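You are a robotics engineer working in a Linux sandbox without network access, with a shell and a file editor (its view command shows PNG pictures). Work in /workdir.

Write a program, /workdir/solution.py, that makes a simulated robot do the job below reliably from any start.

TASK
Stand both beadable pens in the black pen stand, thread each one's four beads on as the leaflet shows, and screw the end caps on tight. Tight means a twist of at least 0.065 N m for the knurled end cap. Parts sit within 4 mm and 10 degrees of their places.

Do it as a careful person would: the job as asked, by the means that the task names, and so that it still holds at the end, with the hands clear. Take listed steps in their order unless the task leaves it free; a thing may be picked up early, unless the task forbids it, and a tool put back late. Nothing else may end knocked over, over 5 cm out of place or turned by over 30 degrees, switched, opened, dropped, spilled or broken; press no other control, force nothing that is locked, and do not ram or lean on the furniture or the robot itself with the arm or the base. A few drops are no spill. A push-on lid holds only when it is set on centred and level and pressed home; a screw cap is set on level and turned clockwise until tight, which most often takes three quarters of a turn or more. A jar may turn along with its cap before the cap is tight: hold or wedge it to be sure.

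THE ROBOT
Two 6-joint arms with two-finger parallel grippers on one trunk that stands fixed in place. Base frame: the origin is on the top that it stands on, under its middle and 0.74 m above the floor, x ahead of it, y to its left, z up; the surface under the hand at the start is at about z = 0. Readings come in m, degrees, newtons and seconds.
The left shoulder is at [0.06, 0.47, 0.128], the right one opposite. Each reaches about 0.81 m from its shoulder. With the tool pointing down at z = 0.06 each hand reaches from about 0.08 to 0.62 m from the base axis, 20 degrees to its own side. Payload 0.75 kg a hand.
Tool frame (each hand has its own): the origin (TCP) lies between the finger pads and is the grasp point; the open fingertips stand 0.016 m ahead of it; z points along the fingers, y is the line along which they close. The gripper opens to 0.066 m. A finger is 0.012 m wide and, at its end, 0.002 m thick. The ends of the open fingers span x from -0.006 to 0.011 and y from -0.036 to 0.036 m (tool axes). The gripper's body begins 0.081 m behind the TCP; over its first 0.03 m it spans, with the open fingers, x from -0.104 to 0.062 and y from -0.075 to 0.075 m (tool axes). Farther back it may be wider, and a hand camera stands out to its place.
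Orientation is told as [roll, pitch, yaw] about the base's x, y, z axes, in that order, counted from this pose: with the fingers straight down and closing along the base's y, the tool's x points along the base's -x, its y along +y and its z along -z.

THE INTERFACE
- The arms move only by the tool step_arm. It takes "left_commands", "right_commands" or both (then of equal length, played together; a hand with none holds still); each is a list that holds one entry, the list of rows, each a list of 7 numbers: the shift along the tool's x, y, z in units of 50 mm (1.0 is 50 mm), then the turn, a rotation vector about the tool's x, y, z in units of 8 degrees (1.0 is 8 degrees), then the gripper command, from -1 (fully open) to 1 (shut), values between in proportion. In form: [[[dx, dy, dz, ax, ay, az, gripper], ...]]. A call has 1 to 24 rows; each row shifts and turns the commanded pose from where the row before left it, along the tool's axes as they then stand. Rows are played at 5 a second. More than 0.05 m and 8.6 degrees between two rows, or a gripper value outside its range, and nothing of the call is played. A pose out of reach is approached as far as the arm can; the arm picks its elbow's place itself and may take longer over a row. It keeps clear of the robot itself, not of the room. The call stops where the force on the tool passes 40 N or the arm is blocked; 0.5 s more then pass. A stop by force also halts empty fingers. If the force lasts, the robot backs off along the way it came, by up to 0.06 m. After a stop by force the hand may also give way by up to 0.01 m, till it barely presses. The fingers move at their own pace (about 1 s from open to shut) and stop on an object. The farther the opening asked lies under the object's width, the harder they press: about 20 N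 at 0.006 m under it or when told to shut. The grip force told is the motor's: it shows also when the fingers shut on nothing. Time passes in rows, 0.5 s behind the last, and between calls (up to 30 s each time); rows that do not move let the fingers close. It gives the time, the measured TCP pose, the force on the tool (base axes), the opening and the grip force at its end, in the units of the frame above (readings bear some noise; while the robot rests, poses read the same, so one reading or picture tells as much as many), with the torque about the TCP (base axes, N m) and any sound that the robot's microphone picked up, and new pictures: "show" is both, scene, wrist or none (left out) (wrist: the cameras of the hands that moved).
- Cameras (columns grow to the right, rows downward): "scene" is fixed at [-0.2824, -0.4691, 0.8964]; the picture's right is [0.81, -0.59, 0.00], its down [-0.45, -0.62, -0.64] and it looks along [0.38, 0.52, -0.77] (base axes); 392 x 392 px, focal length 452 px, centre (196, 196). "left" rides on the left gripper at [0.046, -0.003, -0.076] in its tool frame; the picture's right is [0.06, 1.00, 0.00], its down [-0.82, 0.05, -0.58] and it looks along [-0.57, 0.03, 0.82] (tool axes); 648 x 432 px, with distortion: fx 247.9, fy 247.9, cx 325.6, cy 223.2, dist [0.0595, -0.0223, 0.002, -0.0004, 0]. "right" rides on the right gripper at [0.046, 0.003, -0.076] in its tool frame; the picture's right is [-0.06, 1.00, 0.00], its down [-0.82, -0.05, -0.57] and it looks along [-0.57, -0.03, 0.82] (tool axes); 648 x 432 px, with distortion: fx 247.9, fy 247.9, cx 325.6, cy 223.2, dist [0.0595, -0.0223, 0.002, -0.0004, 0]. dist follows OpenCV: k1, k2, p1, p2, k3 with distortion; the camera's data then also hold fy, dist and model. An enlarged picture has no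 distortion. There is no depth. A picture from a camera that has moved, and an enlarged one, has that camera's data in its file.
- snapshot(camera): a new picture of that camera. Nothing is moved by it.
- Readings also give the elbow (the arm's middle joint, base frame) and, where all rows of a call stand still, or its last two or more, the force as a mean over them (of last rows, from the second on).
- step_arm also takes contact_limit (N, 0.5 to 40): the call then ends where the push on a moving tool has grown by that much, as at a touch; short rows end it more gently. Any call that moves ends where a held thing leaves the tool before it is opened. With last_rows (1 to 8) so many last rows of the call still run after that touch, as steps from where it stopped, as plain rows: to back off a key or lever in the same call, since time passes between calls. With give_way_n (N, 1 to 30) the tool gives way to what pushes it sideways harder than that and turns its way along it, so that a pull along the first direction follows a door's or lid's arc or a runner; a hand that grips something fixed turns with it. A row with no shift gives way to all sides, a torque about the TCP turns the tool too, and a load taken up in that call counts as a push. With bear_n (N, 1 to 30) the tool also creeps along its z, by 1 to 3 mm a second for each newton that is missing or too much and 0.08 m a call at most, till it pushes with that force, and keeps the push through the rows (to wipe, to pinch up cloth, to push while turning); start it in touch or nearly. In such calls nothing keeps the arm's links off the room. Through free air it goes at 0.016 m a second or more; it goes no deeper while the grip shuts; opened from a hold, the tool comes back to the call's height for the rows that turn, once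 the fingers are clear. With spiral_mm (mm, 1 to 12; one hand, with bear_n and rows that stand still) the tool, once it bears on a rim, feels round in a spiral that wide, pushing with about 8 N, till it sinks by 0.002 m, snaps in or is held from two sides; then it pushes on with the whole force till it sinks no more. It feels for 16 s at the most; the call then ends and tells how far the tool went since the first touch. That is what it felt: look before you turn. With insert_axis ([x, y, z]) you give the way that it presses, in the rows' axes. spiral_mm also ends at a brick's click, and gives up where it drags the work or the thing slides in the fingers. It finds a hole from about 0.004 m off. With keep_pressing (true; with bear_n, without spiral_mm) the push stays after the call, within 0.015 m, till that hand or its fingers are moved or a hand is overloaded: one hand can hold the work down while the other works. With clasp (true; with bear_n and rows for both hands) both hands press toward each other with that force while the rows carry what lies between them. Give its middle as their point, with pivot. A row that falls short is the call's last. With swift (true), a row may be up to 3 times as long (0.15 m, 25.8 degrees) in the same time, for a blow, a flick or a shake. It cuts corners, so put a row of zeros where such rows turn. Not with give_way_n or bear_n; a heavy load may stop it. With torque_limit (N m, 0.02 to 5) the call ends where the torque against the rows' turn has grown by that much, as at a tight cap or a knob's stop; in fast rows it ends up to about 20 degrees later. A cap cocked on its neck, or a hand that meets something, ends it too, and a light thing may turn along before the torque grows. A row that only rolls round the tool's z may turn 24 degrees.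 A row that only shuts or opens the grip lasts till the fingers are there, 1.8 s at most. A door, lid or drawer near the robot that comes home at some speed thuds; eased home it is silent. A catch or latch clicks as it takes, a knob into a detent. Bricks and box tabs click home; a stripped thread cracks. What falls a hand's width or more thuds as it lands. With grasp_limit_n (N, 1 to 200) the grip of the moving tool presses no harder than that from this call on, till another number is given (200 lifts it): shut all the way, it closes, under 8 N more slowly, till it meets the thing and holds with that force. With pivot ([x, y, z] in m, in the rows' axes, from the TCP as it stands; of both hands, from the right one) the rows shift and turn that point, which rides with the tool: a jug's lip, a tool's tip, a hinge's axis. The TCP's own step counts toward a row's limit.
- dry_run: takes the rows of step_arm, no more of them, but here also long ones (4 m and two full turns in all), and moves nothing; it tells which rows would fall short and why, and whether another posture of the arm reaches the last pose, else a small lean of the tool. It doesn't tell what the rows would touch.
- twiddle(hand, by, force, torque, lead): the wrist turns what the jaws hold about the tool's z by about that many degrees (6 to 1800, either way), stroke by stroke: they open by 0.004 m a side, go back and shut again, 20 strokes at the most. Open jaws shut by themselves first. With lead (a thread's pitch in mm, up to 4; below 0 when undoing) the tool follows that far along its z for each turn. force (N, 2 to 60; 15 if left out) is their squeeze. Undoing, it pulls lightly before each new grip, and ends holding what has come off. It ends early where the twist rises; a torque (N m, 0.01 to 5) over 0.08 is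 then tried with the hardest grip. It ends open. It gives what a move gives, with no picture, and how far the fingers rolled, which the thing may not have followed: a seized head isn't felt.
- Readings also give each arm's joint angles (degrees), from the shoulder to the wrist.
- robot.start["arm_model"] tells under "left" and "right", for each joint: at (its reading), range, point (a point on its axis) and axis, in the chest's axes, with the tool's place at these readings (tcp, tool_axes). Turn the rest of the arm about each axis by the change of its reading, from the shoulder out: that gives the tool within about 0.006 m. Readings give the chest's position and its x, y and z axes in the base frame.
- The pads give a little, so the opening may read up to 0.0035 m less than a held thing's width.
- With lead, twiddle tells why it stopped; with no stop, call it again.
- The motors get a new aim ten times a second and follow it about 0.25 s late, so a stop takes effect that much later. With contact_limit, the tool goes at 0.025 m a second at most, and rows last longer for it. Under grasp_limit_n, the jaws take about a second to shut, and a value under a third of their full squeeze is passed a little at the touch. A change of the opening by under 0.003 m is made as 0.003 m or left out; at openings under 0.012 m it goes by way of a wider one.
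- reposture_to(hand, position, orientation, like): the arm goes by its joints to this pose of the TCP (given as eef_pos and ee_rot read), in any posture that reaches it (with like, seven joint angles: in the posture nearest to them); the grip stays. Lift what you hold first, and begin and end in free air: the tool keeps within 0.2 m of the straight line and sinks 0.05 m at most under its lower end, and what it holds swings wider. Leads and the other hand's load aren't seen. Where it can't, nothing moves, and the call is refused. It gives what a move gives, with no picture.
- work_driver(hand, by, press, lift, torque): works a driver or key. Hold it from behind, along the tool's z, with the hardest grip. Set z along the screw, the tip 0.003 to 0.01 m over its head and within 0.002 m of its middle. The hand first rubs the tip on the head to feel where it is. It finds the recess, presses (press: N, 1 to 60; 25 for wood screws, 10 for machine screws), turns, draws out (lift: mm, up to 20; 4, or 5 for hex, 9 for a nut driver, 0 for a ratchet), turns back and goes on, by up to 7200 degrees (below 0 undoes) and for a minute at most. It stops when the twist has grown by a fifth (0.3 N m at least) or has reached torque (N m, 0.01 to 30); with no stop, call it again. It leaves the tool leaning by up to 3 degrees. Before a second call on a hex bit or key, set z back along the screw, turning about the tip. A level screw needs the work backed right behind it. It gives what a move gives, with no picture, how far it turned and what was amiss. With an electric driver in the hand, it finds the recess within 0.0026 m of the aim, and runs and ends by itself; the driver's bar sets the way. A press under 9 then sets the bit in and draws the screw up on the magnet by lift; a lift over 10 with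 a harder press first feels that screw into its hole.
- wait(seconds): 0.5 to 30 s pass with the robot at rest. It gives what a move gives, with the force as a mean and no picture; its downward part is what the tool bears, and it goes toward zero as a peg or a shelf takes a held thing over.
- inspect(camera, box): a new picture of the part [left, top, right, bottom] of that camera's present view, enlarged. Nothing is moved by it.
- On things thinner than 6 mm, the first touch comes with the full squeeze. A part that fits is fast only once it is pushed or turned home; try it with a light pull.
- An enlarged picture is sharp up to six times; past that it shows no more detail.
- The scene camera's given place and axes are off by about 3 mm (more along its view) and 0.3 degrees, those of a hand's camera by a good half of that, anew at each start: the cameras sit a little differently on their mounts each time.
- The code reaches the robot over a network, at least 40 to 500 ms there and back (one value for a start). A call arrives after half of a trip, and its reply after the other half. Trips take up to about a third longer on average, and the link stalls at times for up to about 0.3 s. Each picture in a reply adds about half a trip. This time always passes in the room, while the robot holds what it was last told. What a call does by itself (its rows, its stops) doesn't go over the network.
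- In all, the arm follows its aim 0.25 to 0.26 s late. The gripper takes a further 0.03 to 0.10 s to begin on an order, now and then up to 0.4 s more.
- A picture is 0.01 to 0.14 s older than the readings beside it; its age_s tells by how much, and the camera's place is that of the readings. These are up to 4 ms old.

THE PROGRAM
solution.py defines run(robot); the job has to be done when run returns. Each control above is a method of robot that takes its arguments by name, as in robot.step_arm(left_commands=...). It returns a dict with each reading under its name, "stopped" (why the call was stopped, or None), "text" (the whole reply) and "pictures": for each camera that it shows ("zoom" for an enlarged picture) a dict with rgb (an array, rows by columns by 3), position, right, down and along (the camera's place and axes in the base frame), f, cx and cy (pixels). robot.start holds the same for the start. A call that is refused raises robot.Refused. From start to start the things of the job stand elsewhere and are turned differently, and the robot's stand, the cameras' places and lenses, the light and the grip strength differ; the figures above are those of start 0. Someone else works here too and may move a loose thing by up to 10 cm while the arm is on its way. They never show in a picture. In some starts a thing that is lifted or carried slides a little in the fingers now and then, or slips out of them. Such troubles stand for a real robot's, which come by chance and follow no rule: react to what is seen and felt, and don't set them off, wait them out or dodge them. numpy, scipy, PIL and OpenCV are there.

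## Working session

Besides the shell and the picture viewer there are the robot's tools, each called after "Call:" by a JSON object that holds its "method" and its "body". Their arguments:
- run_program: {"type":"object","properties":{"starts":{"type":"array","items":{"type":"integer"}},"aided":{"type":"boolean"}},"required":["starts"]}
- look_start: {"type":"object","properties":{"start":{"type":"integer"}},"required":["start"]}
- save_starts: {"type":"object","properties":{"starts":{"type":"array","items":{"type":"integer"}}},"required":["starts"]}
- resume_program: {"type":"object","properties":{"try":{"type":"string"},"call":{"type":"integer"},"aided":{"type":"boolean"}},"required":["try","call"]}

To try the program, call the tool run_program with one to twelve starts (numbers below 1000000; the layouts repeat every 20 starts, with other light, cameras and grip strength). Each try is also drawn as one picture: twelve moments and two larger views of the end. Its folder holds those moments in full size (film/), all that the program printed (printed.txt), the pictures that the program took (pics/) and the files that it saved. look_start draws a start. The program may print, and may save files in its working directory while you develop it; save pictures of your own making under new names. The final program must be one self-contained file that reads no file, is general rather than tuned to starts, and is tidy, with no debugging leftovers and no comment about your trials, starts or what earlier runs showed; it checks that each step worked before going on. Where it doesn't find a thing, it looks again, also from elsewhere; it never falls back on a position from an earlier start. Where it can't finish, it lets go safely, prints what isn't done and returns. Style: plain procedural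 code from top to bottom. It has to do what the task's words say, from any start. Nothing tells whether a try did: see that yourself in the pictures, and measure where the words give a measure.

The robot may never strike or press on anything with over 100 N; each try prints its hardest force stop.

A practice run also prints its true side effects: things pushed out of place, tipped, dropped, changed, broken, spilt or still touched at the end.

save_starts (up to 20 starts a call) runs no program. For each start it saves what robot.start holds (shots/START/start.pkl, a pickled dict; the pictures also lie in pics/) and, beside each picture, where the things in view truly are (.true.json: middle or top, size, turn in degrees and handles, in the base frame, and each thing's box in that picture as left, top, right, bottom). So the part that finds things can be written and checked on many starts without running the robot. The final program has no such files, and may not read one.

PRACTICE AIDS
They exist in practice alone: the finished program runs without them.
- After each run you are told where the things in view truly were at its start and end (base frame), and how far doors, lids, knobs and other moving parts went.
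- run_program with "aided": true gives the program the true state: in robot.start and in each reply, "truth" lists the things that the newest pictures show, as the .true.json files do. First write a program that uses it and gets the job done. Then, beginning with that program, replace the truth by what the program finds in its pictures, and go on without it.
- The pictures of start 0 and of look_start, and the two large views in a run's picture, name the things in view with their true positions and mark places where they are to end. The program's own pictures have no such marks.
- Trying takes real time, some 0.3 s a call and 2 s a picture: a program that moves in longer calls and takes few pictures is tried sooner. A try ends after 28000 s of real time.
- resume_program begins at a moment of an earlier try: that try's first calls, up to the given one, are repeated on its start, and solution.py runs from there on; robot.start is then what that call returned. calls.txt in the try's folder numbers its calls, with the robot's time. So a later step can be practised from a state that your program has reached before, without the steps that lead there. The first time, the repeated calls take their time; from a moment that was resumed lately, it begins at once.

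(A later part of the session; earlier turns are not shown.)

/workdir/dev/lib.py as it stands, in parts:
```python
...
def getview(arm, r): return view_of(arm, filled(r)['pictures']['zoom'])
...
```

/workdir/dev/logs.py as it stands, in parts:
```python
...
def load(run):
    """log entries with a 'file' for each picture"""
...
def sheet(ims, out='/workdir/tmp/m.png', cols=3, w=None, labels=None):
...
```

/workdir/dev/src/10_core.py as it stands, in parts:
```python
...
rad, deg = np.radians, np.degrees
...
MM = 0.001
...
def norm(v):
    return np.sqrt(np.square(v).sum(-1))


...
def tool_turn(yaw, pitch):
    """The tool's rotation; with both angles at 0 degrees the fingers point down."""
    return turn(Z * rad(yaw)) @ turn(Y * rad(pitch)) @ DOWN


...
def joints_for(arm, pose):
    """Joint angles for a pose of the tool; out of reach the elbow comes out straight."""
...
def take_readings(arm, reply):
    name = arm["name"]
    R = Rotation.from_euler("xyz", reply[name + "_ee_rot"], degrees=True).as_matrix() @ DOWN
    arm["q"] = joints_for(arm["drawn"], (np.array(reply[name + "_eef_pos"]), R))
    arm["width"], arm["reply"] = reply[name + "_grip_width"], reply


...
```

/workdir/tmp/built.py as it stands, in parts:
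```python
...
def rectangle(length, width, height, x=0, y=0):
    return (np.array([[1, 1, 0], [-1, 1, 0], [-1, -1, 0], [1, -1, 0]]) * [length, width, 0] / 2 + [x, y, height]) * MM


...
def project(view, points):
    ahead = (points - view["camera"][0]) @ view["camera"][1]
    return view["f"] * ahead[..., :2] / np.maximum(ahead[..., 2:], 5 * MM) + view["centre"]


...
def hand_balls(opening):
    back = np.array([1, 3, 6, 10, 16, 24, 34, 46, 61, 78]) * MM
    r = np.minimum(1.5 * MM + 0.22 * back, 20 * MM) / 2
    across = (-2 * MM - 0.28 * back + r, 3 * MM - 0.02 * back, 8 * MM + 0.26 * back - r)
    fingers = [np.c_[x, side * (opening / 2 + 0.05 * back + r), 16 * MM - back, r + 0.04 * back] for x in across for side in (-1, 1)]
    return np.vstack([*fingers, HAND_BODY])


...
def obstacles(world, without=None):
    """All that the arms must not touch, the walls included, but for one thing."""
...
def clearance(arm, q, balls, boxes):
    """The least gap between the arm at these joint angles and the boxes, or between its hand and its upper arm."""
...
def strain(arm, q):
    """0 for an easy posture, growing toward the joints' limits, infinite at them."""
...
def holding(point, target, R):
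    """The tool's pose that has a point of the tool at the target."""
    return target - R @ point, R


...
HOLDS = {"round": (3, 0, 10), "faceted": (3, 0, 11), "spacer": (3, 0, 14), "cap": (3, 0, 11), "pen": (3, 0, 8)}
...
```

```bash
cd /workdir/dev; cat src/20_vision.py src/40_calibrate.py
```

```text
# Shapes, given in mm. A shape is a list of convex solids along its own z axis. Each has corners, which give its
# outline, and faces, whose borders show as edges from the side that sees them run anticlockwise.

def ring(radius, height, sides):
    angles = (np.arange(sides) + 0.5) * 2 * np.pi / sides
    return np.c_[radius * np.cos(angles), radius * np.sin(angles), np.full(sides, height)] * MM


def solid(corners, faces=()):
    normals = [np.cross(face[1] - face[0], face[2] - face[1]) for face in faces]
    borders = [[a, b, normal] for face, normal in zip(faces, normals) for a, b in zip(face, np.roll(face, -1, 0))]
    return {"corners": np.vstack(corners), "borders": np.reshape(borders, (-1, 3, 3))}


def facets(rings):
    return [np.array([low[k - 1], low[k], high[k], high[k - 1]]) for low, high in zip(rings, rings[1:]) for k in range(len(low))]


def lathe(profile, top=(), bottom=(), sides=32):
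    """A turned solid from (radius, height) pairs, with circles of the given radii on its ends."""
    rings = [ring(r, h, sides) for r, h in profile]
    ends = [ring(r, profile[-1][1], sides) for r in top] + [ring(r, profile[0][1], sides)[::-1] for r in bottom]
    return solid(rings, ends + (facets(rings) if sides < 12 else []))


def rectangle(length, width, height, x=0, y=0):
    return (np.array([[1, 1, 0], [-1, 1, 0], [-1, -1, 0], [1, -1, 0]]) * [length, width, 0] / 2 + [x, y, height]) * MM


def both_sides(finger, opening):
    return [(finger + Y * opening / 2) * [1, side, 1] for side in (-1, 1)]


def lifted(part, height):
    return {"corners": part["corners"] + Z * height, "borders": part["borders"] + np.outer([1, 1, 0], Z * height)}


MAT = [solid([rectangle(175.2, 155.2, 5), rectangle(175.2, 155.2, 6)])]
FACETED = [(5.45, -7), (9, -2.95), (9, 2.95), (5.45, 7)]
SHAPES = {
    "round": [lathe([(9 * np.cos(a), 9 * np.sin(a)) for a in np.linspace(-1.095, 1.095, 13)], (4.5, 3.45), (4.5, 3.45))],
    "faceted": [lathe(FACETED, (3.4,), (3.4,), 8)],
    "spacer": [lathe([(6.5, -4), (7.5, -2.9), (7.5, 2.9), (6.5, 4)], (6.5, 3.45), (6.5, 3.45))],
    "cap": [lathe([(6.5, -7), (7, -6.4), (7, 6.4), (6.5, 7)], (6.5,), (6.5,))],
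    "pen": [lathe([(9, 0), (9.5, 0.5), (9.5, 2.5), (9, 3)], (9,), (9,)), lathe([(6, 3), (6, 32.5), (5.5, 33)], (5.7,)),
            lathe([(2, 33), (2, 95), (1, 96)])],
}
KNURLED = [{**SHAPES["cap"][0], "borders": np.vstack([SHAPES["cap"][0]["borders"],
                                                     np.stack([ring(7, -5.5, 14), ring(7, 5.5, 14), ring(1, 0, 14)], 1)])}]
PEN_FOOT = [lathe([(1, -40), (1, -34)]), lathe([(1.5, -34), (7.6, -26.5), (7.6, 0)], sides=4)]
STAND = [solid([rectangle(56, 140, 0), rectangle(56, 140, 48)],
               [rectangle(56, 140, 48), rectangle(11.4, 11.4, 48, 0, 40), rectangle(11.4, 11.4, 48, 0, -40)])]
LEAFLET = [solid([rectangle(0, 420, 0), rectangle(0, 420, 265, 96.5)])]
FINGERTIP = np.array([[x, y, 16] for x in (8, -2) for y in (0, 1.5)] +
                     [[x, y, -14] for x in (15.5, -10.5) for y in (1.4, 7.7)]) * MM
FINGER = np.array([[8, 0, 16], [8, 1.5, 16], [-2, 0, 16], [-2, 1.5, 16], [30, 23, -54], [31, 4, -60],
                   [-26, 4, -69], [-26, 23, -60], [25, 25, -80], [-21, 4, -80]]) * MM


# Pictures. A view is one undistorted picture with the place of its camera.

def camera_of(picture):
    axes = np.stack([picture["right"], picture["down"], picture["along"]], 1)
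    return np.array(picture["position"]), Rotation.from_matrix(axes).as_matrix()


def placed(view):
    """Sets the view's camera by its arm's present calibration, and marks what the fingers hide."""
    view["tool"] = pose_at(view["arm"], view["q"])
    view["camera"] = compose(view["tool"], view["arm"]["camera"])
    view["hidden"] = np.zeros(view["rgb"].shape[:2], np.uint8)
    for finger in both_sides(FINGER, view["width"]):
        blot(view, view["hidden"], spread(view["tool"], finger), 0.6 * MM)
    return view


def view_of(arm, picture):
    drawn = arm["drawn"]
    q = joints_for(drawn, compose(camera_of(picture), inverse(drawn["camera"])))
    return placed({"arm": arm, "q": q, "width": arm["width"], "rgb": picture["rgb"], "f": picture["f"],
                   "centre": np.array([picture["cx"], picture["cy"]]) - 0.5})


def look(robot, arm, points=None, margin=0.0):
    """A new view from the hand's camera, enlarged to show the points and a margin round them."""
    lens = robot.start["pictures"][arm["name"]]
    size = np.array(lens["rgb"].shape[1::-1])
    corner, box = np.zeros(2), size
    if points is not None:
        p, R = compose(tool_pose(arm), arm["camera"])
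        ahead = (np.atleast_2d(points) - p) @ R
        depths = np.maximum(ahead[:, 2:], 0.02)
        pixels = lens["f"] * ahead[:, :2] / depths + [lens["cx"], lens["cy"]]
        border = lens["f"] * margin * norm(ahead)[:, None] / depths ** 2
        low, high = np.clip((pixels - border).min(0), 0, size), np.clip((pixels + border).max(0), 0, size)
        box = size * np.clip(((high - low) / size).max(), 1 / 6, 1)
        corner = np.clip((low + high - box) / 2, 0, size - box)
    reply = robot.inspect(camera=arm["name"], box=[int(v) for v in (*corner, *(corner + box))])
    return view_of(arm, reply["pictures"]["zoom"])


def past_load(view):
    """The view with what the hand holds marked as hiding."""
    load, hidden = view["arm"]["load"], view["hidden"].copy()
    for part in shape_of(load) if load else []:
        blot(view, hidden, spread(compose(view["tool"], load["in_hand"]), part["corners"]), 1.5 * MM)
    return {**view, "hidden": hidden}


def project(view, points):
    ahead = (points - view["camera"][0]) @ view["camera"][1]
    return view["f"] * ahead[..., :2] / np.maximum(ahead[..., 2:], 5 * MM) + view["centre"]


def pixels_per_metre(view, point):
    return view["f"] / norm(point - view["camera"][0])


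def blot(view, mask, points, margin):
    """Marks where a convex solid, grown by the margin, shows in the picture."""
    outline = cv2.convexHull(np.round(project(view, points)).astype(np.int32))
    cv2.fillConvexPoly(mask, outline, 1)
    cv2.polylines(mask, [outline], True, 1, 1 + min(int(2 * margin * pixels_per_metre(view, points.mean(0))), 300))


def sample(image, pixels):
    pixels = pixels.astype(np.float32)
    return cv2.remap(image, pixels[..., 0], pixels[..., 1], cv2.INTER_LINEAR, borderMode=cv2.BORDER_REPLICATE)


def in_sight(view, pixels):
    hidden = view["hidden"]
    size = np.array(hidden.shape[::-1])
    column, row = np.moveaxis(np.clip(pixels, 0, size - 1).astype(int), -1, 0)
    return ((pixels > 3) & (pixels < size - 4)).all(-1) & (hidden[row, column] == 0)


def along_lines(view, starts, ends, step):
    """Points at even steps in the picture along straight lines, with their pixels and the normals there."""
    ways = project(view, ends) - project(view, starts)
    run = np.r_[0, np.cumsum(np.minimum(norm(ways), 100 * step))]
    marks = np.arange(0.3 * step, run[-1], step)
    line = np.searchsorted(run, marks) - 1
    points = starts[line] + (ends - starts)[line] * ((marks - run[line]) / np.diff(run)[line])[:, None]
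    return points, project(view, points), unit(ways[line, ::-1]) * [1, -1]


def edges_of(view, shape, pose, step):
    """Where the shape's edges should show: points, their pixels and the normals there."""
    eye = (view["camera"][0] - pose[0]) @ pose[1]
    found, nearer = [], []
    for part in sorted(shape, key=lambda part: abs(part["corners"][:, 2].mean() - eye[2])):
        corners, borders = spread(pose, part["corners"]), part["borders"]
        pixels = project(view, corners).astype(np.float32)
        order = cv2.convexHull(pixels, returnPoints=False)[:, 0]
        borders = borders[((eye - borders[:, 0]) * borders[:, 2]).sum(1) > 0]
        outer = along_lines(view, corners[order], corners[np.roll(order, 1)], step)
        inner = along_lines(view, spread(pose, borders[:, 0]), spread(pose, borders[:, 1]), step)
        for edges, keep in ((outer, np.ones(len(outer[0]), bool)), (inner, inside_by(inner[1], pixels[order]) > 1)):
            for outline in nearer:
                keep &= inside_by(edges[1], outline) < -1
            found.append([values[keep] for values in edges])
        nearer.append(pixels[order])
    return [np.vstack(values) for values in zip(*found)]


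def inside_by(pixels, outline):
    """How many pixels deep each point lies inside a convex outline."""
    inward = unit(np.roll(outline, -1, 0) - outline)[:, ::-1] * [-1, 1]
    return (pixels @ inward.T - (outline * inward).sum(1)).min(1)


def nearest_edges(image, pixels, normals, reach, grain):
    """For each point, how far along its normal the likeliest edge lies, and how strong that is."""
    places = np.linspace(-reach - grain, reach + grain, 2 * int(np.clip(2 * reach / grain, 4, 40)) + 5)
    line = pixels[:, None] + normals[:, None] * places[:, None]
    across, aside = normals[:, None] * grain, normals[:, None, ::-1] * [1, -1] * grain
    slope = sum(sample(image, line + across + k * aside) - sample(image, line - across + k * aside) for k in (-1.5, 0, 1.5))
    drift = sample(image, line + aside) - sample(image, line - aside)
    strength = norm(slope) / 3
    inner = strength[:, 1:-1]
    peaks = (inner >= strength[:, :-2]) & (inner > strength[:, 2:]) & (norm(drift)[:, 1:-1] < inner)
    best = (peaks * np.sqrt(inner) * np.exp(-0.7 * (places[1:-1] / reach) ** 2)).argmax(1)
    before, top, after = (strength[np.arange(len(best)), best + k] for k in range(3))
    between = 0.5 * (before - after) / np.minimum(before - 2 * top + after, -1e-6)
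    return places[best + 1] + np.clip(between, -1, 1) * (places[1] - places[0]), top * peaks.any(1)


def fit(views, shape, guess, doubt, reach):
    """Lays a shape onto the edges in the views. Doubt (m and rad, in base axes) tells how far the guess may be
    off; edges are sought within the reach. Gives the pose, the share of edges found and the information matrix."""
    pose, prior = guess, np.diag(1 / np.square(doubt))
    images = [cv2.GaussianBlur(view["rgb"].astype(np.float32), (0, 0), 0.8) for view in views]
    for shrink in (1, 0.8, 0.6, 0.45, 0.3, 0.2, 0.12, 0.08):
        rows, misses, strengths, widths = [], [], [], []
        for view, image in zip(views, images):
            scale = pixels_per_metre(view, pose[0])
            points, pixels, normals = edges_of(view, shape, pose, 6)
            seen = in_sight(view, pixels)
            points, pixels, normals = points[seen], pixels[seen], normals[seen]
            if len(points) < 8:
                continue
            width = max(reach * scale * shrink, 2.0)
            miss, strength = nearest_edges(image, pixels, normals, width, max(1.0, width / 12))
            p, R = view["camera"]
            pull = np.c_[normals * view["f"], -((pixels - view["centre"]) * normals).sum(1)] @ R.T
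            pull /= ((points - p) @ R[:, 2])[:, None]
            rows.append(np.c_[pull, np.cross(points - pose[0], pull)])
            misses.append(miss)
            strengths.append(strength)
            widths.append(np.full(len(miss), width))
        if not rows:
            return guess, 0.0, prior
        rows, misses, strengths, widths = (np.concatenate(part) for part in (rows, misses, strengths, widths))
        trust = np.clip(strengths / 10 - 0.3, 0, 1) / (0.5 * widths) ** 2
        step = np.zeros(6)
        for _ in range(5):
            weights = trust / (1 + ((misses - rows @ step) / (0.35 * widths)) ** 2) ** 2
            information = rows.T @ (rows * weights[:, None])
            step = np.linalg.solve(information + prior, rows.T @ (weights * misses) - prior @ change_between(guess, pose))
        pose = changed(pose, step)
    return pose, np.mean((np.abs(misses - rows @ step) < 1.2) & (strengths > 5)), information + prior


# The table seen from above

def table_grid(centre, size, cell, height):
    x, y = (centre[k] + np.arange(-size[k] / 2, size[k] / 2, cell) for k in (0, 1))
    return np.stack([*np.meshgrid(x, y), np.full((len(y), len(x)), height)], -1)


def woodiness(view):
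    """1 where the picture shows bare wood, 0 where it shows something grey, black or white."""
    warmth = cv2.GaussianBlur(view["rgb"][..., 0].astype(np.float32) - view["rgb"][..., 2], (0, 0), 1)
    return np.clip(warmth / (0.5 * np.percentile(warmth[view["hidden"] == 0], 85) + 1e-6) - 0.4, 0, 1)


def find_rectangle(views, size, height, centre, extent, yaws, open_side=False):
    """The level rectangle of that size that stands out best from the wood round it, and by how much (0 to 1).
    With open_side, its side toward +x is not looked for."""
    cell, band = 2 * MM, 8 * MM
    grid = table_grid(centre, np.add(extent, norm(np.array(size)) + 2 * band), cell, height)
    wood = np.full(grid.shape[:2], -1, np.float32)
    for view in views:
        pixels = project(view, grid)
        wood = np.maximum(wood, np.where(in_sight(view, pixels), sample(woodiness(view), pixels), -1))
    wood = np.where(wood < 0, 0, wood - 0.5).astype(np.float32)
    half = int((norm(np.array(size)) / 2 + band) / cell)
    patch = table_grid([0, 0], [(2 * half + 0.5) * cell] * 2, cell, 0)
    patch -= patch[half, half]
    best = 0.0, None
    for yaw in yaws:
        local = (patch @ turn(Z * yaw))[..., :2]
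        beyond = (np.abs(local) - np.array(size) / 2).max(-1)
        template = np.sign(beyond) * (np.abs(beyond) < band) * ((local[..., 0] < 0) | (not open_side))
        scores = cv2.matchTemplate(wood, template.astype(np.float32), cv2.TM_CCORR) * 2 / np.abs(template).sum()
        _, score, _, (column, row) = cv2.minMaxLoc(scores)
        if score > best[0]:
            best = score, level_pose(*grid[row + half, column + half, :2], 0, yaw)
    return best[1], best[0]


# Small parts seen from near by

PATCH_SCALE, PATCH_HALF, PATCH_PLAY = 3000, 48, 11
AXES = np.array([[np.sin(tilt) * np.cos(way), np.sin(tilt) * np.sin(way), np.cos(tilt)] for tilt in rad(np.arange(0, 91, 6))
                 for way in np.linspace(0, 2 * np.pi, int(60 * np.sin(tilt)) + 1, endpoint=False)])


def edge_ways(image, grain):
    """The way of the edges at each pixel, as a complex number of twice their normal's angle; short where they are weak."""
    down, right = np.gradient(20 * np.sqrt(image + 10), axis=(0, 1))
    energy = cv2.GaussianBlur((down ** 2 + right ** 2).mean(-1), (0, 0), 1.2)
    return ((right + 1j * down) ** 2).mean(-1) / (energy + grain)


def patch_of(view, point):
    """The view turned to look straight at the point, at a fixed scale, with the ways of its edges."""
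    p, R = view["camera"]
    patch = {"camera": (p, turn_between(R[:, 2], unit(point - p)) @ R), "f": PATCH_SCALE * norm(point - p), "centre": PATCH_HALF}
    steps = (np.arange(2 * PATCH_HALF + 1) - PATCH_HALF) / PATCH_SCALE
    pixels = project(view, point + np.stack(np.meshgrid(steps, steps), -1) @ patch["camera"][1][:, :2].T)
    blur = max(0.5, 0.5 * pixels_per_metre(view, point) / PATCH_SCALE)
    patch["rgb"] = sample(cv2.GaussianBlur(view["rgb"].astype(np.float32), (0, 0), blur), pixels)
    patch["seen"] = in_sight(view, pixels)
    ways = edge_ways(patch["rgb"], 4) * patch["seen"]
    patch["ways"] = np.stack([cv2.GaussianBlur(part.astype(np.float32), (0, 0), 0.6) for part in (ways.real, ways.imag)])
    return patch


def seek(views, shape, guesses, reach, doubt):
    """The best fit of a shape near some guesses, each shifted by up to the reach (mm along x, y and z), with the
    share of its edges that was found."""
    shifts = np.stack(np.meshgrid(*[np.arange(-r, r + 1) * MM for r in reach]), -1).reshape(-1, 3)
    scores = np.zeros((len(guesses), len(shifts))) - 0.3 * norm(shifts) / MM
    for view in views:
        scale = pixels_per_metre(view, guesses[0][0]) * MM
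        ways = edge_ways(cv2.GaussianBlur(view["rgb"].astype(np.float32), (0, 0), 0.2 * scale), 36 / scale ** 2)
        ways = (ways * (view["hidden"] == 0)).astype(np.complex64)[..., None].view(np.float32)
        ways = cv2.GaussianBlur(ways, (0, 0), 0.4 * scale)
        for row, guess in zip(scores, guesses):
            points, pixels, normals = edges_of(view, shape, guess, 1.5 * scale)
            moves = project(view, guess[0] + shifts) - project(view, guess[0])
            nearness = norm(guess[0] - view["camera"][0]) / norm(points - view["camera"][0])
            wanted = ((normals @ [1, 1j]) ** 2 * in_sight(view, pixels))[:, None].view(float)
            row += np.einsum("ijk,jk", sample(ways, pixels + moves[:, None] * nearness[:, None]), wanted)
    fits = []
    for k in np.argsort(-scores.max(1))[:3]:
        rough = fit(views, shape, shifted(guesses[k], shifts[scores[k].argmax()]), doubt, 2.5 * MM)[0]
        fits.append(fit(views, shape, rough, doubt, 1.2 * MM)[:2])
    return max(fits, key=lambda option: option[1])


def match_shape(patch, form, axes, firm=np.zeros(3)):
    """For each axis, how well the form's edges match the patch, and the pose in which they do. Along the firm
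    direction it is known to be in the patch's middle."""
    p, R = patch["camera"]
    middle, side = p + R[:, 2] * patch["f"] / PATCH_SCALE, 2 * PATCH_PLAY + 1
    shape = KNURLED if form == "cap" else SHAPES[form]
    windows = np.lib.stride_tricks.sliding_window_view(patch["ways"], (side, side), (1, 2))
    windows = np.moveaxis(windows, 0, 2).reshape(*windows.shape[1:3], 2, -1)
    slants, ways = np.round(deg(np.arccos(np.clip(axes @ R[:, 2], -1, 1))) / 4) * 4, np.arctan2(axes @ R[:, 1], axes @ R[:, 0])
    shifts = (np.indices((side, side)).reshape(2, -1).T[:, ::-1] - PATCH_PLAY) @ R[:, :2].T / PATCH_SCALE
    astray = 10 * np.maximum(np.abs(shifts @ firm) / MM - 1.2, 0)
    scores, poses = np.full(len(axes), -np.inf), [None] * len(axes)
    for slant in np.unique(slants):
        for spin in (0, 11, 22.5, 34) if form == "faceted" else (0,):
            turned = turn(Y * rad(slant)) @ turn(Z * rad(spin))
            _, pixels, normals = edges_of(patch, shape, (middle, R @ turned), 3)
            places, normals = (pixels - PATCH_HALF) @ [1, 1j], (normals @ [1, 1j]) ** 2
            for k in np.flatnonzero(slants == slant):
                at = places * np.exp(1j * ways[k]) + (PATCH_HALF - PATCH_PLAY + 0.5) * (1 + 1j)
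                row, column = at.imag.astype(int), at.real.astype(int)
                wanted = (normals * np.exp(2j * ways[k])).astype(np.complex64).view(np.float32).reshape(-1, 2)
                match = np.einsum("ij,ijk", wanted, windows[row, column]) - astray
                down, right = divmod(match.argmax(), side)
                score = match.max() - 0.15 * patch["seen"][row + down, column + right].sum()
                if score > scores[k]:
                    scores[k], poses[k] = score, (middle + shifts[match.argmax()], R @ turn(Z * ways[k]) @ turned)
    return scores, poses


# Calibration. The fingertips tell how each camera sits on its hand, and the boards' mats how far each arm's
# readings are off.

MAT_SIZE = 0.176, 0.156
# How far off these may be: the six joints' readings, the base's place and turn, the camera's turn about the TCP.
ARM_DOUBT = np.r_[rad([0.8, 0.5, 0.8, 2.5, 2.5, 3]), np.array([7, 3, 3]) * MM, rad([0.5, 0.5, 0.001, 0.25, 0.25, 0.001])]


def sight_fingers(arm, views):
    """Sets the camera's place on the hand so that the fingertips show where they are; tells whether they did."""
    hand = np.zeros(3), np.eye(3)
    shape = [solid([tip]) for tip in both_sides(FINGERTIP, arm["width"])]
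    views = [{**view, "camera": arm["drawn"]["camera"], "hidden": 0 * view["hidden"]} for view in views]
    pose, share, _ = fit(views, shape, hand, [3 * MM] * 3 + [0.002] * 3, 6 * MM)
    if share > 0.45:
        arm["camera"] = arm["mount"] = compose(inverse(pose), arm["drawn"]["camera"])
    return share > 0.45


def sight_mat(world, view, name, centre, extent):
    """Finds a board's mat in a view and keeps the sighting for the calibration."""
    guess, score = find_rectangle([view], MAT_SIZE, 6 * MM, centre, extent, rad(np.arange(-30, 31, 3)))
    if score < 0.25:
        return
    pose, share, information = fit([view], MAT, guess, [0.03] * 3 + [0.1] * 3, 12 * MM)
    if share > 0.7 and in_sight(view, project(view, spread(pose, MAT[0]["corners"]))).sum() >= 6:
        errors = np.linalg.inv(information) + np.diag(np.r_[[0.6 * MM] * 3, [0.003] * 3] ** 2)
        world["sightings"].append({"view": view, "board": name, "pose": compose(inverse(view["camera"]), pose),
                                   "weight": np.linalg.cholesky(np.linalg.inv(errors)).T})
        world["boards"].setdefault(name, guess)
        mat = project(view, spread(pose, table_grid([0, 0], (0.14, 0.12), 5 * MM, 6 * MM)))
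        view["arm"]["greys"].append(np.median(sample(view["rgb"], mat)[in_sight(view, mat)], 0))
        solve_calibration(world)


def follow_board(world, view, point, extent=0.0):
    """Sets the pose of the board by a point anew, if the view shows it about where it was or within an extent of that.
    Gives where the view shows the mat's spot under the point, or None."""
    name, board = min(world["boards"].items(), key=lambda item: norm(item[1][0] - point))
    guess, score = board, 1
    if extent:
        guess, score = find_rectangle([view], MAT_SIZE, 6 * MM, board[0], (extent, extent), rad(np.arange(-30, 31, 3)))
    pose, share, _ = fit([view], MAT, guess if score > 0.35 else board, [4 * MM] * 3 + [0.02] * 3, 8 * MM)
    note("board", name, board, pose, share, score)
    if share < 0.6:
        return None
    world["boards"][name] = level_pose(*pose[0][:2], 0, turn_of(pose[1])[2])
    return spread(pose, spread(inverse(board), point * [1, 1, 0]))


def solve_calibration(world):
    """Sets the arms' errors and the boards' places so that all sightings agree."""
    arms, boards, doubt = world["arms"], world["boards"], np.tile(ARM_DOUBT, 2)
    for _ in range(4):
        errors = np.concatenate([arm["errors"] for arm in arms])
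        rows, misses = [np.eye(30, 30 + 3 * len(boards)) / doubt[:, None]], [errors / doubt]
        for sighting in world["sightings"]:
            arm, name = sighting["view"]["arm"], sighting["board"]
            tool, pivots, axes = links(arm, sighting["view"]["q"])
            seen = compose(compose(tool, arm["camera"]), sighting["pose"])
            axes = np.vstack([axes, np.eye(3), tool[1].T])
            sweeps = np.cross(axes, seen[0] - np.vstack([pivots, [pivots[0]] * 3, [tool[0]] * 3]))
            row, first = np.zeros((6, rows[0].shape[1])), 15 * (arm is arms[1])
            row[:, first:first + 15] = np.insert(np.c_[sweeps, axes], 6, np.eye(3, 6), 0).T
            row[[0, 1, 5], 30 + 3 * list(boards).index(name) + np.arange(3)] = -1
            miss = sighting["weight"] @ change_between(boards[name], seen)
            trust = (1 + miss @ miss / 16) ** -0.25
            rows.append(trust * sighting["weight"] @ row)
            misses.append(trust * miss)
        step = -np.linalg.lstsq(np.vstack(rows), np.concatenate(misses), rcond=1e-12)[0]
        for arm, values in zip(arms, (errors + step[:30]).reshape(2, 15)):
            arm.update(errors=values, offset=values[:6], base=changed(arm["drawn"]["base"], values[6:12]),
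                       camera=compose((np.zeros(3), turn(values[12:])), arm["mount"]))
        for name, (x, y, yaw) in zip(list(boards), step[30:].reshape(-1, 3)):
            boards[name] = changed(boards[name], np.array([x, y, 0, 0, 0, yaw]))


def find_leaflet(world, views):
    guess, score = find_rectangle(views, (0.06, 0.42), 0, workplace(world) + X * 0.25, (0.36, 0.3), rad(np.arange(-30, 31, 2)), True)
    if score > 0.12:
        world["leaflet"] = fit(views, LEAFLET, shifted(guess, guess[1] @ X * -0.03), [0.01, 0.02, MM, 0.003, 0.003, 0.05], 12 * MM)[0]


def view_board(robot, world, arm, name, distance):
    """Sights a board from a posture unlike those that this arm has sighted from."""
    taken = [sighting["view"]["q"] for sighting in world["sightings"] if sighting["view"]["arm"] is arm] + [arm["q"]]
    board = world["boards"][name]
    if go_and_face(robot, world, arm, board[0], distance, lambda way, q: -norm((taken - q) * [2, 1.5, 1.5, 1.5, 1.5, 0.5]).min()):
        view = look(robot, arm, board[0], 0.16)
        sight_mat(world, view, name, board[0], (0.12, 0.12))
        return [view]
    return []


def calibrate(robot, world):
    """Finds the boards and the leaflet and sets both arms right; gives the views taken, or None if it failed."""
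    views = []
    for arm in world["arms"]:
        employ(robot, world, arm)
        for x, y in ((0.2, 0.19), (0.12, 0.12), (0.28, 0.26), (0.12, 0.26), (0.28, 0.12)):
            centre = np.array([x, y * arm["side"], 0])
            if go_and_face(robot, world, arm, centre, 0.44, lambda way, q: -4 * way[2]):
                fingers = sight_fingers(arm, [look(robot, arm, spread(tool_pose(arm), Z * 0.012), 0.028)])
                views.append(look(robot, arm))
                if fingers:
                    sight_mat(world, views[-1], arm["name"], centre, (0.36, 0.34))
            if arm["name"] in world["boards"]:
                break
        else:
            return None
    find_leaflet(world, views)
    for arm, other in (world["arms"][::-1], world["arms"]):
        employ(robot, world, arm)
        for name, distance in [(arm["name"], 0.4)] * 2 + [(other["name"], 0.4)] * 2 + [(arm["name"], 0.3)] * 3:
            views += view_board(robot, world, arm, name, distance)
    views = [placed(view) for view in views]
    find_leaflet(world, views)
    counts = [sum(sighting["view"]["arm"] is arm for sighting in world["sightings"]) for arm in world["arms"]]
    return views if world["leaflet"] and min(counts) >= 4 else None
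```

```bash
cd /workdir/dev; cat > an_near.py <<'E'
from lib import *
import sys
def note(*a): pass
L=load('039_start1008')
k=max(i for i,e in enumerate(L) if e[0]=='state')
world=pickle.loads(L[k][1])
for p in world['parts']: print(p['name'],p['pose'][0]*1000,p['sure'])
thing=[p for p in world['parts'] if p['name']=='blue'][0]
arm=world['arms'][0]
print(arm['base'],deg(arm['limits']),arm['lengths'])
boxes=obstacles(world,thing)
for pitch in range(-70,71,10):
  for yaw in (0,30,60,90,180):
    pose=holding(np.multiply(HOLDS['round'],MM),thing['pose'][0],tool_turn(yaw,pitch))
    q=joints_for(arm,pose)
    print(yaw,pitch,np.round(deg(q)),round(strain(arm,q),2),round(clearance(arm,q,hand_balls(.03),boxes)*1000))
E
python3 an_near.py | head -90; python3 show.py 039_start1008 0 99999 examine,examined | tail -3; cat pics.py
```

```text
white [ 219.28 -280.67    7.03] False
cap [ 143.52 -213.94   13.04] False
green [ 190.36 -218.87   14.  ] False
silver [ 272.91 -264.01   10.2 ] False
red [112.15 225.01  14.1 ] False
yellow [223.02 153.1   13.18] False
gold [271.87 264.27  10.13] False
cap [244.4   98.01   7.01] False
purple [254.96 -83.21   8.99] False
cap [ 25.88 600.04   7.03] False
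cap [110.86 256.65  13.17] False
cap [112.4  111.24  13.15] False
blue [164.85 490.32  10.99] False
(array([0.06, 0.47, 0.13]), array([[ 1.  , -0.  , -0.  ],
       [-0.  ,  1.  , -0.01],
       [ 0.  ,  0.01,  1.  ]])) [[-175.  175.]
 [-104.   70.]
 [   2.  178.]
 [-175.  175.]
 [-105.  126.]
 [-175.  175.]] [0.31 0.3  0.2 ]
0 -70 [ 167.   26.  172.  -17.   50. -178.] inf -113
30 -70 [-131.   25.  171.   21.   53.  171.] inf -113
60 -70 [-88.  21. 162.  32.  64. 176.] inf -83
90 -70 [ -59.   22.  152.   28.   73. -178.] inf -34
180 -70 [   4.   28.  131.    2.   89. -180.] inf -23
0 -60 [ 164.    8.  176.  -18.   54. -182.] inf -109
30 -60 [-127.    7.  175.   22.   55.  176.] inf -110
60 -60 [ -84.    8.  166.   33.   62. -178.] inf -86
90 -60 [ -56.   11.  155.   29.   69. -174.] inf -35
180 -60 [   5.   20.  135.    2.   83. -180.] inf -6
0 -50 [157. -18. 180. -20.  65. 170.] inf -108
30 -50 [-120.  -17.  179.   23.   64. -173.] inf -99
60 -50 [ -78.   -7.  169.   33.   62. -168.] 0.94 -85
90 -50 [ -52.    0.  158.   29.   65. -168.] 0.56 -40
180 -50 [   5.   12.  140.    2.   76. -179.] inf -7
0 -40 [141. -51. 181. -25.  82. 148.] inf -114
30 -40 [-103.  -45.  179.   27.   75. -150.] inf -105
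60 -40 [ -67.  -22.  171.   33.   61. -154.] 0.53 -83
90 -40 [ -46.  -11.  161.   28.   61. -159.] 0.25 -52
180 -40 [   6.    3.  144.    2.   70. -178.] inf -13
0 -30 [ 84. -70. 178. -33.  70.  92.] inf -97
30 -30 [ -60.  -64.  178.   30.   67. -105.] inf -141
60 -30 [ -51.  -36.  171.   30.   58. -133.] 0.53 -84
90 -30 [ -37.  -22.  163.   25.   58. -147.] 0.18 -64
180 -30 [   6.   -6.  149.    1.   65. -177.] inf -27
0 -20 [ 33. -61. 174. -16.  49.  39.] inf -72
30 -20 [-14. -59. 174.  15.  49. -55.] 0.7 -70
60 -20 [ -27.  -43.  170.   23.   52. -104.] 0.46 -78
90 -20 [ -23.  -31.  165.   20.   54. -129.] 0.22 -70
180 -20 [   8.  -15.  154.    1.   59. -176.] inf -44
0 -10 [ 18. -47. 169.  -6.  47.  19.] 0.43 -53
30 -10 [  5. -47. 169.   3.  47. -30.] 0.42 -51
60 -10 [ -4. -42. 168.   9.  48. -72.] 0.34 -64
90 -10 [  -5.  -36.  165.   10.   50. -105.] 0.24 -71
180 -10 [  10.  -26.  160.   -0.   54. -173.] inf -69
0 0 [ 12. -35. 164.  -2.  49.  11.] 0.2 -46
30 0 [ 13. -35. 164.  -2.  49. -18.] 0.2 -44
60 0 [ 14. -35. 164.  -2.  49. -48.] 0.2 -46
90 0 [ 14. -36. 165.  -2.  49. -77.] 0.21 -67
180 0 [  13.  -37.  165.   -2.   50. -169.] 0.78 -93
0 10 [  9. -24. 159.  -0.  53.   6.] 0.06 -32
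30 10 [ 17. -24. 159.  -5.  53. -13.] 0.06 -31
60 10 [ 25. -26. 160.  -9.  53. -32.] 0.09 -42
90 10 [ 31. -30. 163. -13.  52. -54.] 0.16 -57
180 10 [  20.  -49.  170.   -6.   48. -159.] 0.62 -107
0 20 [  7. -14. 154.   1.  58.   4.] 0.0 -16
30 20 [ 20. -14. 154.  -6.  58.  -9.] 0.0 -16
60 20 [ 32. -16. 156. -13.  57. -23.] 0.02 -58
90 20 [ 43. -22. 160. -19.  55. -37.] 0.36 -75
180 20 [  38.  -63.  175.  -17.   51. -137.] inf -95
0 30 [  6.  -4. 149.   1.  64.   3.] 0.0 -7
30 30 [ 21.  -4. 149.  -7.  64.  -7.] 0.0 -21
60 30 [ 36.  -7. 152. -15.  62. -17.] 0.06 -72
90 30 [ 51. -12. 157. -22.  59. -26.] inf -91
180 30 [ 97. -69. 179. -32.  75. -77.] inf -102
0 40 [  5.   5. 144.   2.  70.   2.] 0.0 -7
30 40 [ 22.   5. 144.  -7.  70.  -6.] 0.0 -28
60 40 [ 39.   2. 148. -16.  67. -13.] 0.14 -82
90 40 [ 57.  -2. 154. -24.  64. -19.] inf -102
180 40 [145. -46. 181. -23.  78. -27.] inf -115
0 50 [  5.  13. 139.   2.  76.   1.] 0.0 -7
30 50 [ 23.  13. 139.  -7.  76.  -5.] 0.0 -40
60 50 [ 41.  11. 143. -16.  73. -10.] 0.21 -98
90 50 [ 61.   8. 150. -25.  68. -14.] inf -119
180 50 [159. -13. 179. -19.  61.  -9.] inf -104
0 60 [  4.  22. 135.   2.  82.   0.] 0.0 -32
30 60 [ 23.  22. 135.  -7.  82.  -4.] 0.0 -50
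60 60 [ 43.  20. 139. -17.  79.  -8.] 0.26 -115
90 60 [ 63.  17. 147. -25.  73. -10.] inf -139
711 c360 t489 examine blue (165.0 490.2 11.0) {'round': 32}
714 c361 t489 examined blue (164.9 490.3 11.0) t90/az-82 hole 0.71
cpu 147 pictures 197
"""pics.py RUN first last [cols w]: sheet of the pictures in a log range"""
from logs import *
import sys
L=load(sys.argv[1]); ims=[];lab=[]
idx=range(int(sys.argv[2]),int(sys.argv[3])+1) if ',' not in sys.argv[2] else [int(v) for v in sys.argv[2].split(',') if v]
for i in idx:
    e=L[i]
    if e[2]:
        for c in e[2].get('pictures',{}).values():
            if c.get('file'): ims.append(cv2.imread(c['file'])[...,::-1]); lab.append(i)
cols=int(sys.argv[4]) if len(sys.argv)>4 else 3
sheet(ims[:cols*4],cols=cols,w=1290//cols,labels=lab); print(lab)
```

```bash
cd /workdir/dev; python3 pics.py 039_start1008 690 714 3; ls ../runs/039_start1008 | head
```

```text
[694, 696, 702, 704, 710, 712]
calls.txt
film
film.png
log.pkl
log2.pkl
pics
printed.txt
solution.py
```

View /workdir/tmp/m.png

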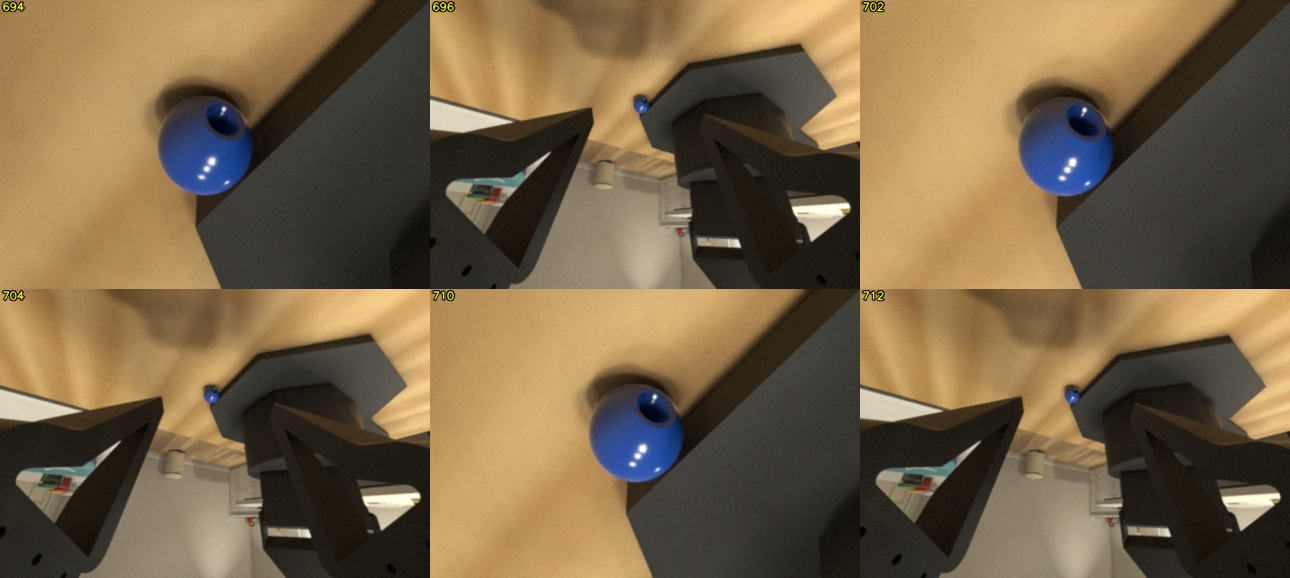

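View /workdir/runs/039_start1008/film.png

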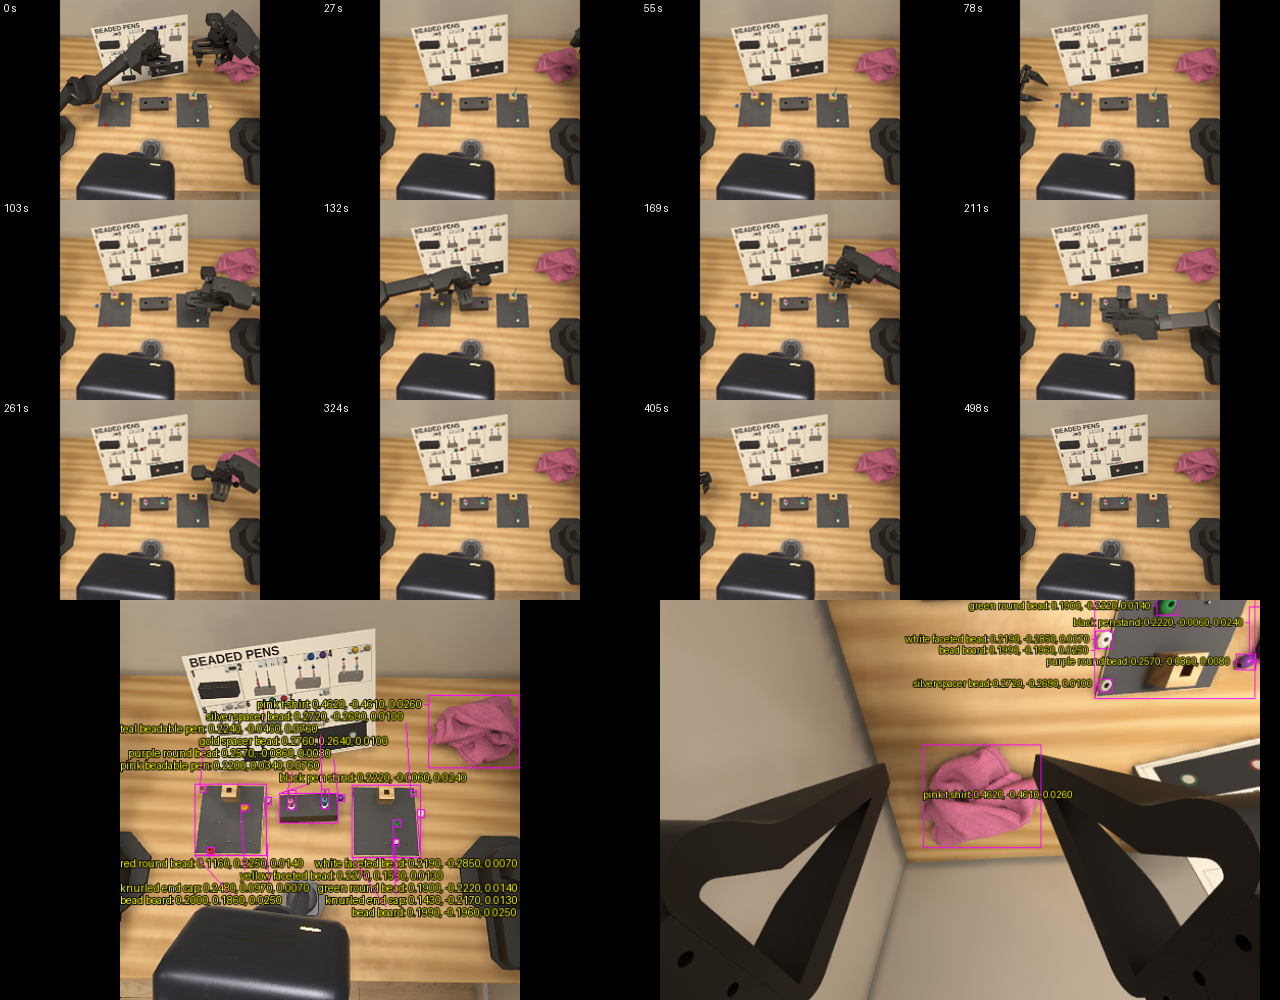

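```bash
cd /workdir/dev; cat > an_foot.py <<'E'
from lib import *
def note(*a): pass
L=load('039_start1008')
k=max(i for i,e in enumerate(L) if e[0]=='state')
world=pickle.loads(L[k][1])
arms={a['name']:a for a in world['arms']}
ims=[]
def draw(v,im,pts,col):
    u=project(v,pts)
    cv2.polylines(im,[np.round(u*8).astype(np.int32)],True,col,1,cv2.LINE_AA,3)
cand=[]
for i,e in enumerate(L):
    if e[0] in('note','state'): continue
    if 'left_eef_pos' in e[2]:
        for a in arms.values(): take_readings(a,e[2])
    elif e[0]=='inspect' and e[1]['box'][2]-e[1]['box'][0]>400:
        a=arms[e[1]['camera']]
        v=getview(a,e[2])
        b=a['base'][0]*[1,1,0]
        u=project(v,b[None])[0]; d=(b-v['camera'][0])@v['camera'][1][:,2]
        if d>0.05 and 60<u[0]<590 and 40<u[1]<330: cand.append((i,v,b))
print([c[0] for c in cand])
seen=[]
for i,v,b in cand:
    if any(norm(v['camera'][0]-s)<0.08 for s in seen): continue
    seen.append(v['camera'][0])
    im=(255*(v['rgb']/255.)**.6).astype(np.uint8).copy()
    for z,col in((0,(0,255,0)),(12,(255,255,0))):
        draw(v,im,b+rectangle(200,200,z),col)
    for z in (12,70): draw(v,im,b+rectangle(100,100,z),(255,0,255))
    ims.append(im)
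sheet(ims[:6],cols=2,w=645)
E
python3 an_foot.py
```

```text
[10, 16, 294, 632, 640, 648, 656, 664, 672, 680, 688, 696, 704, 712]
```

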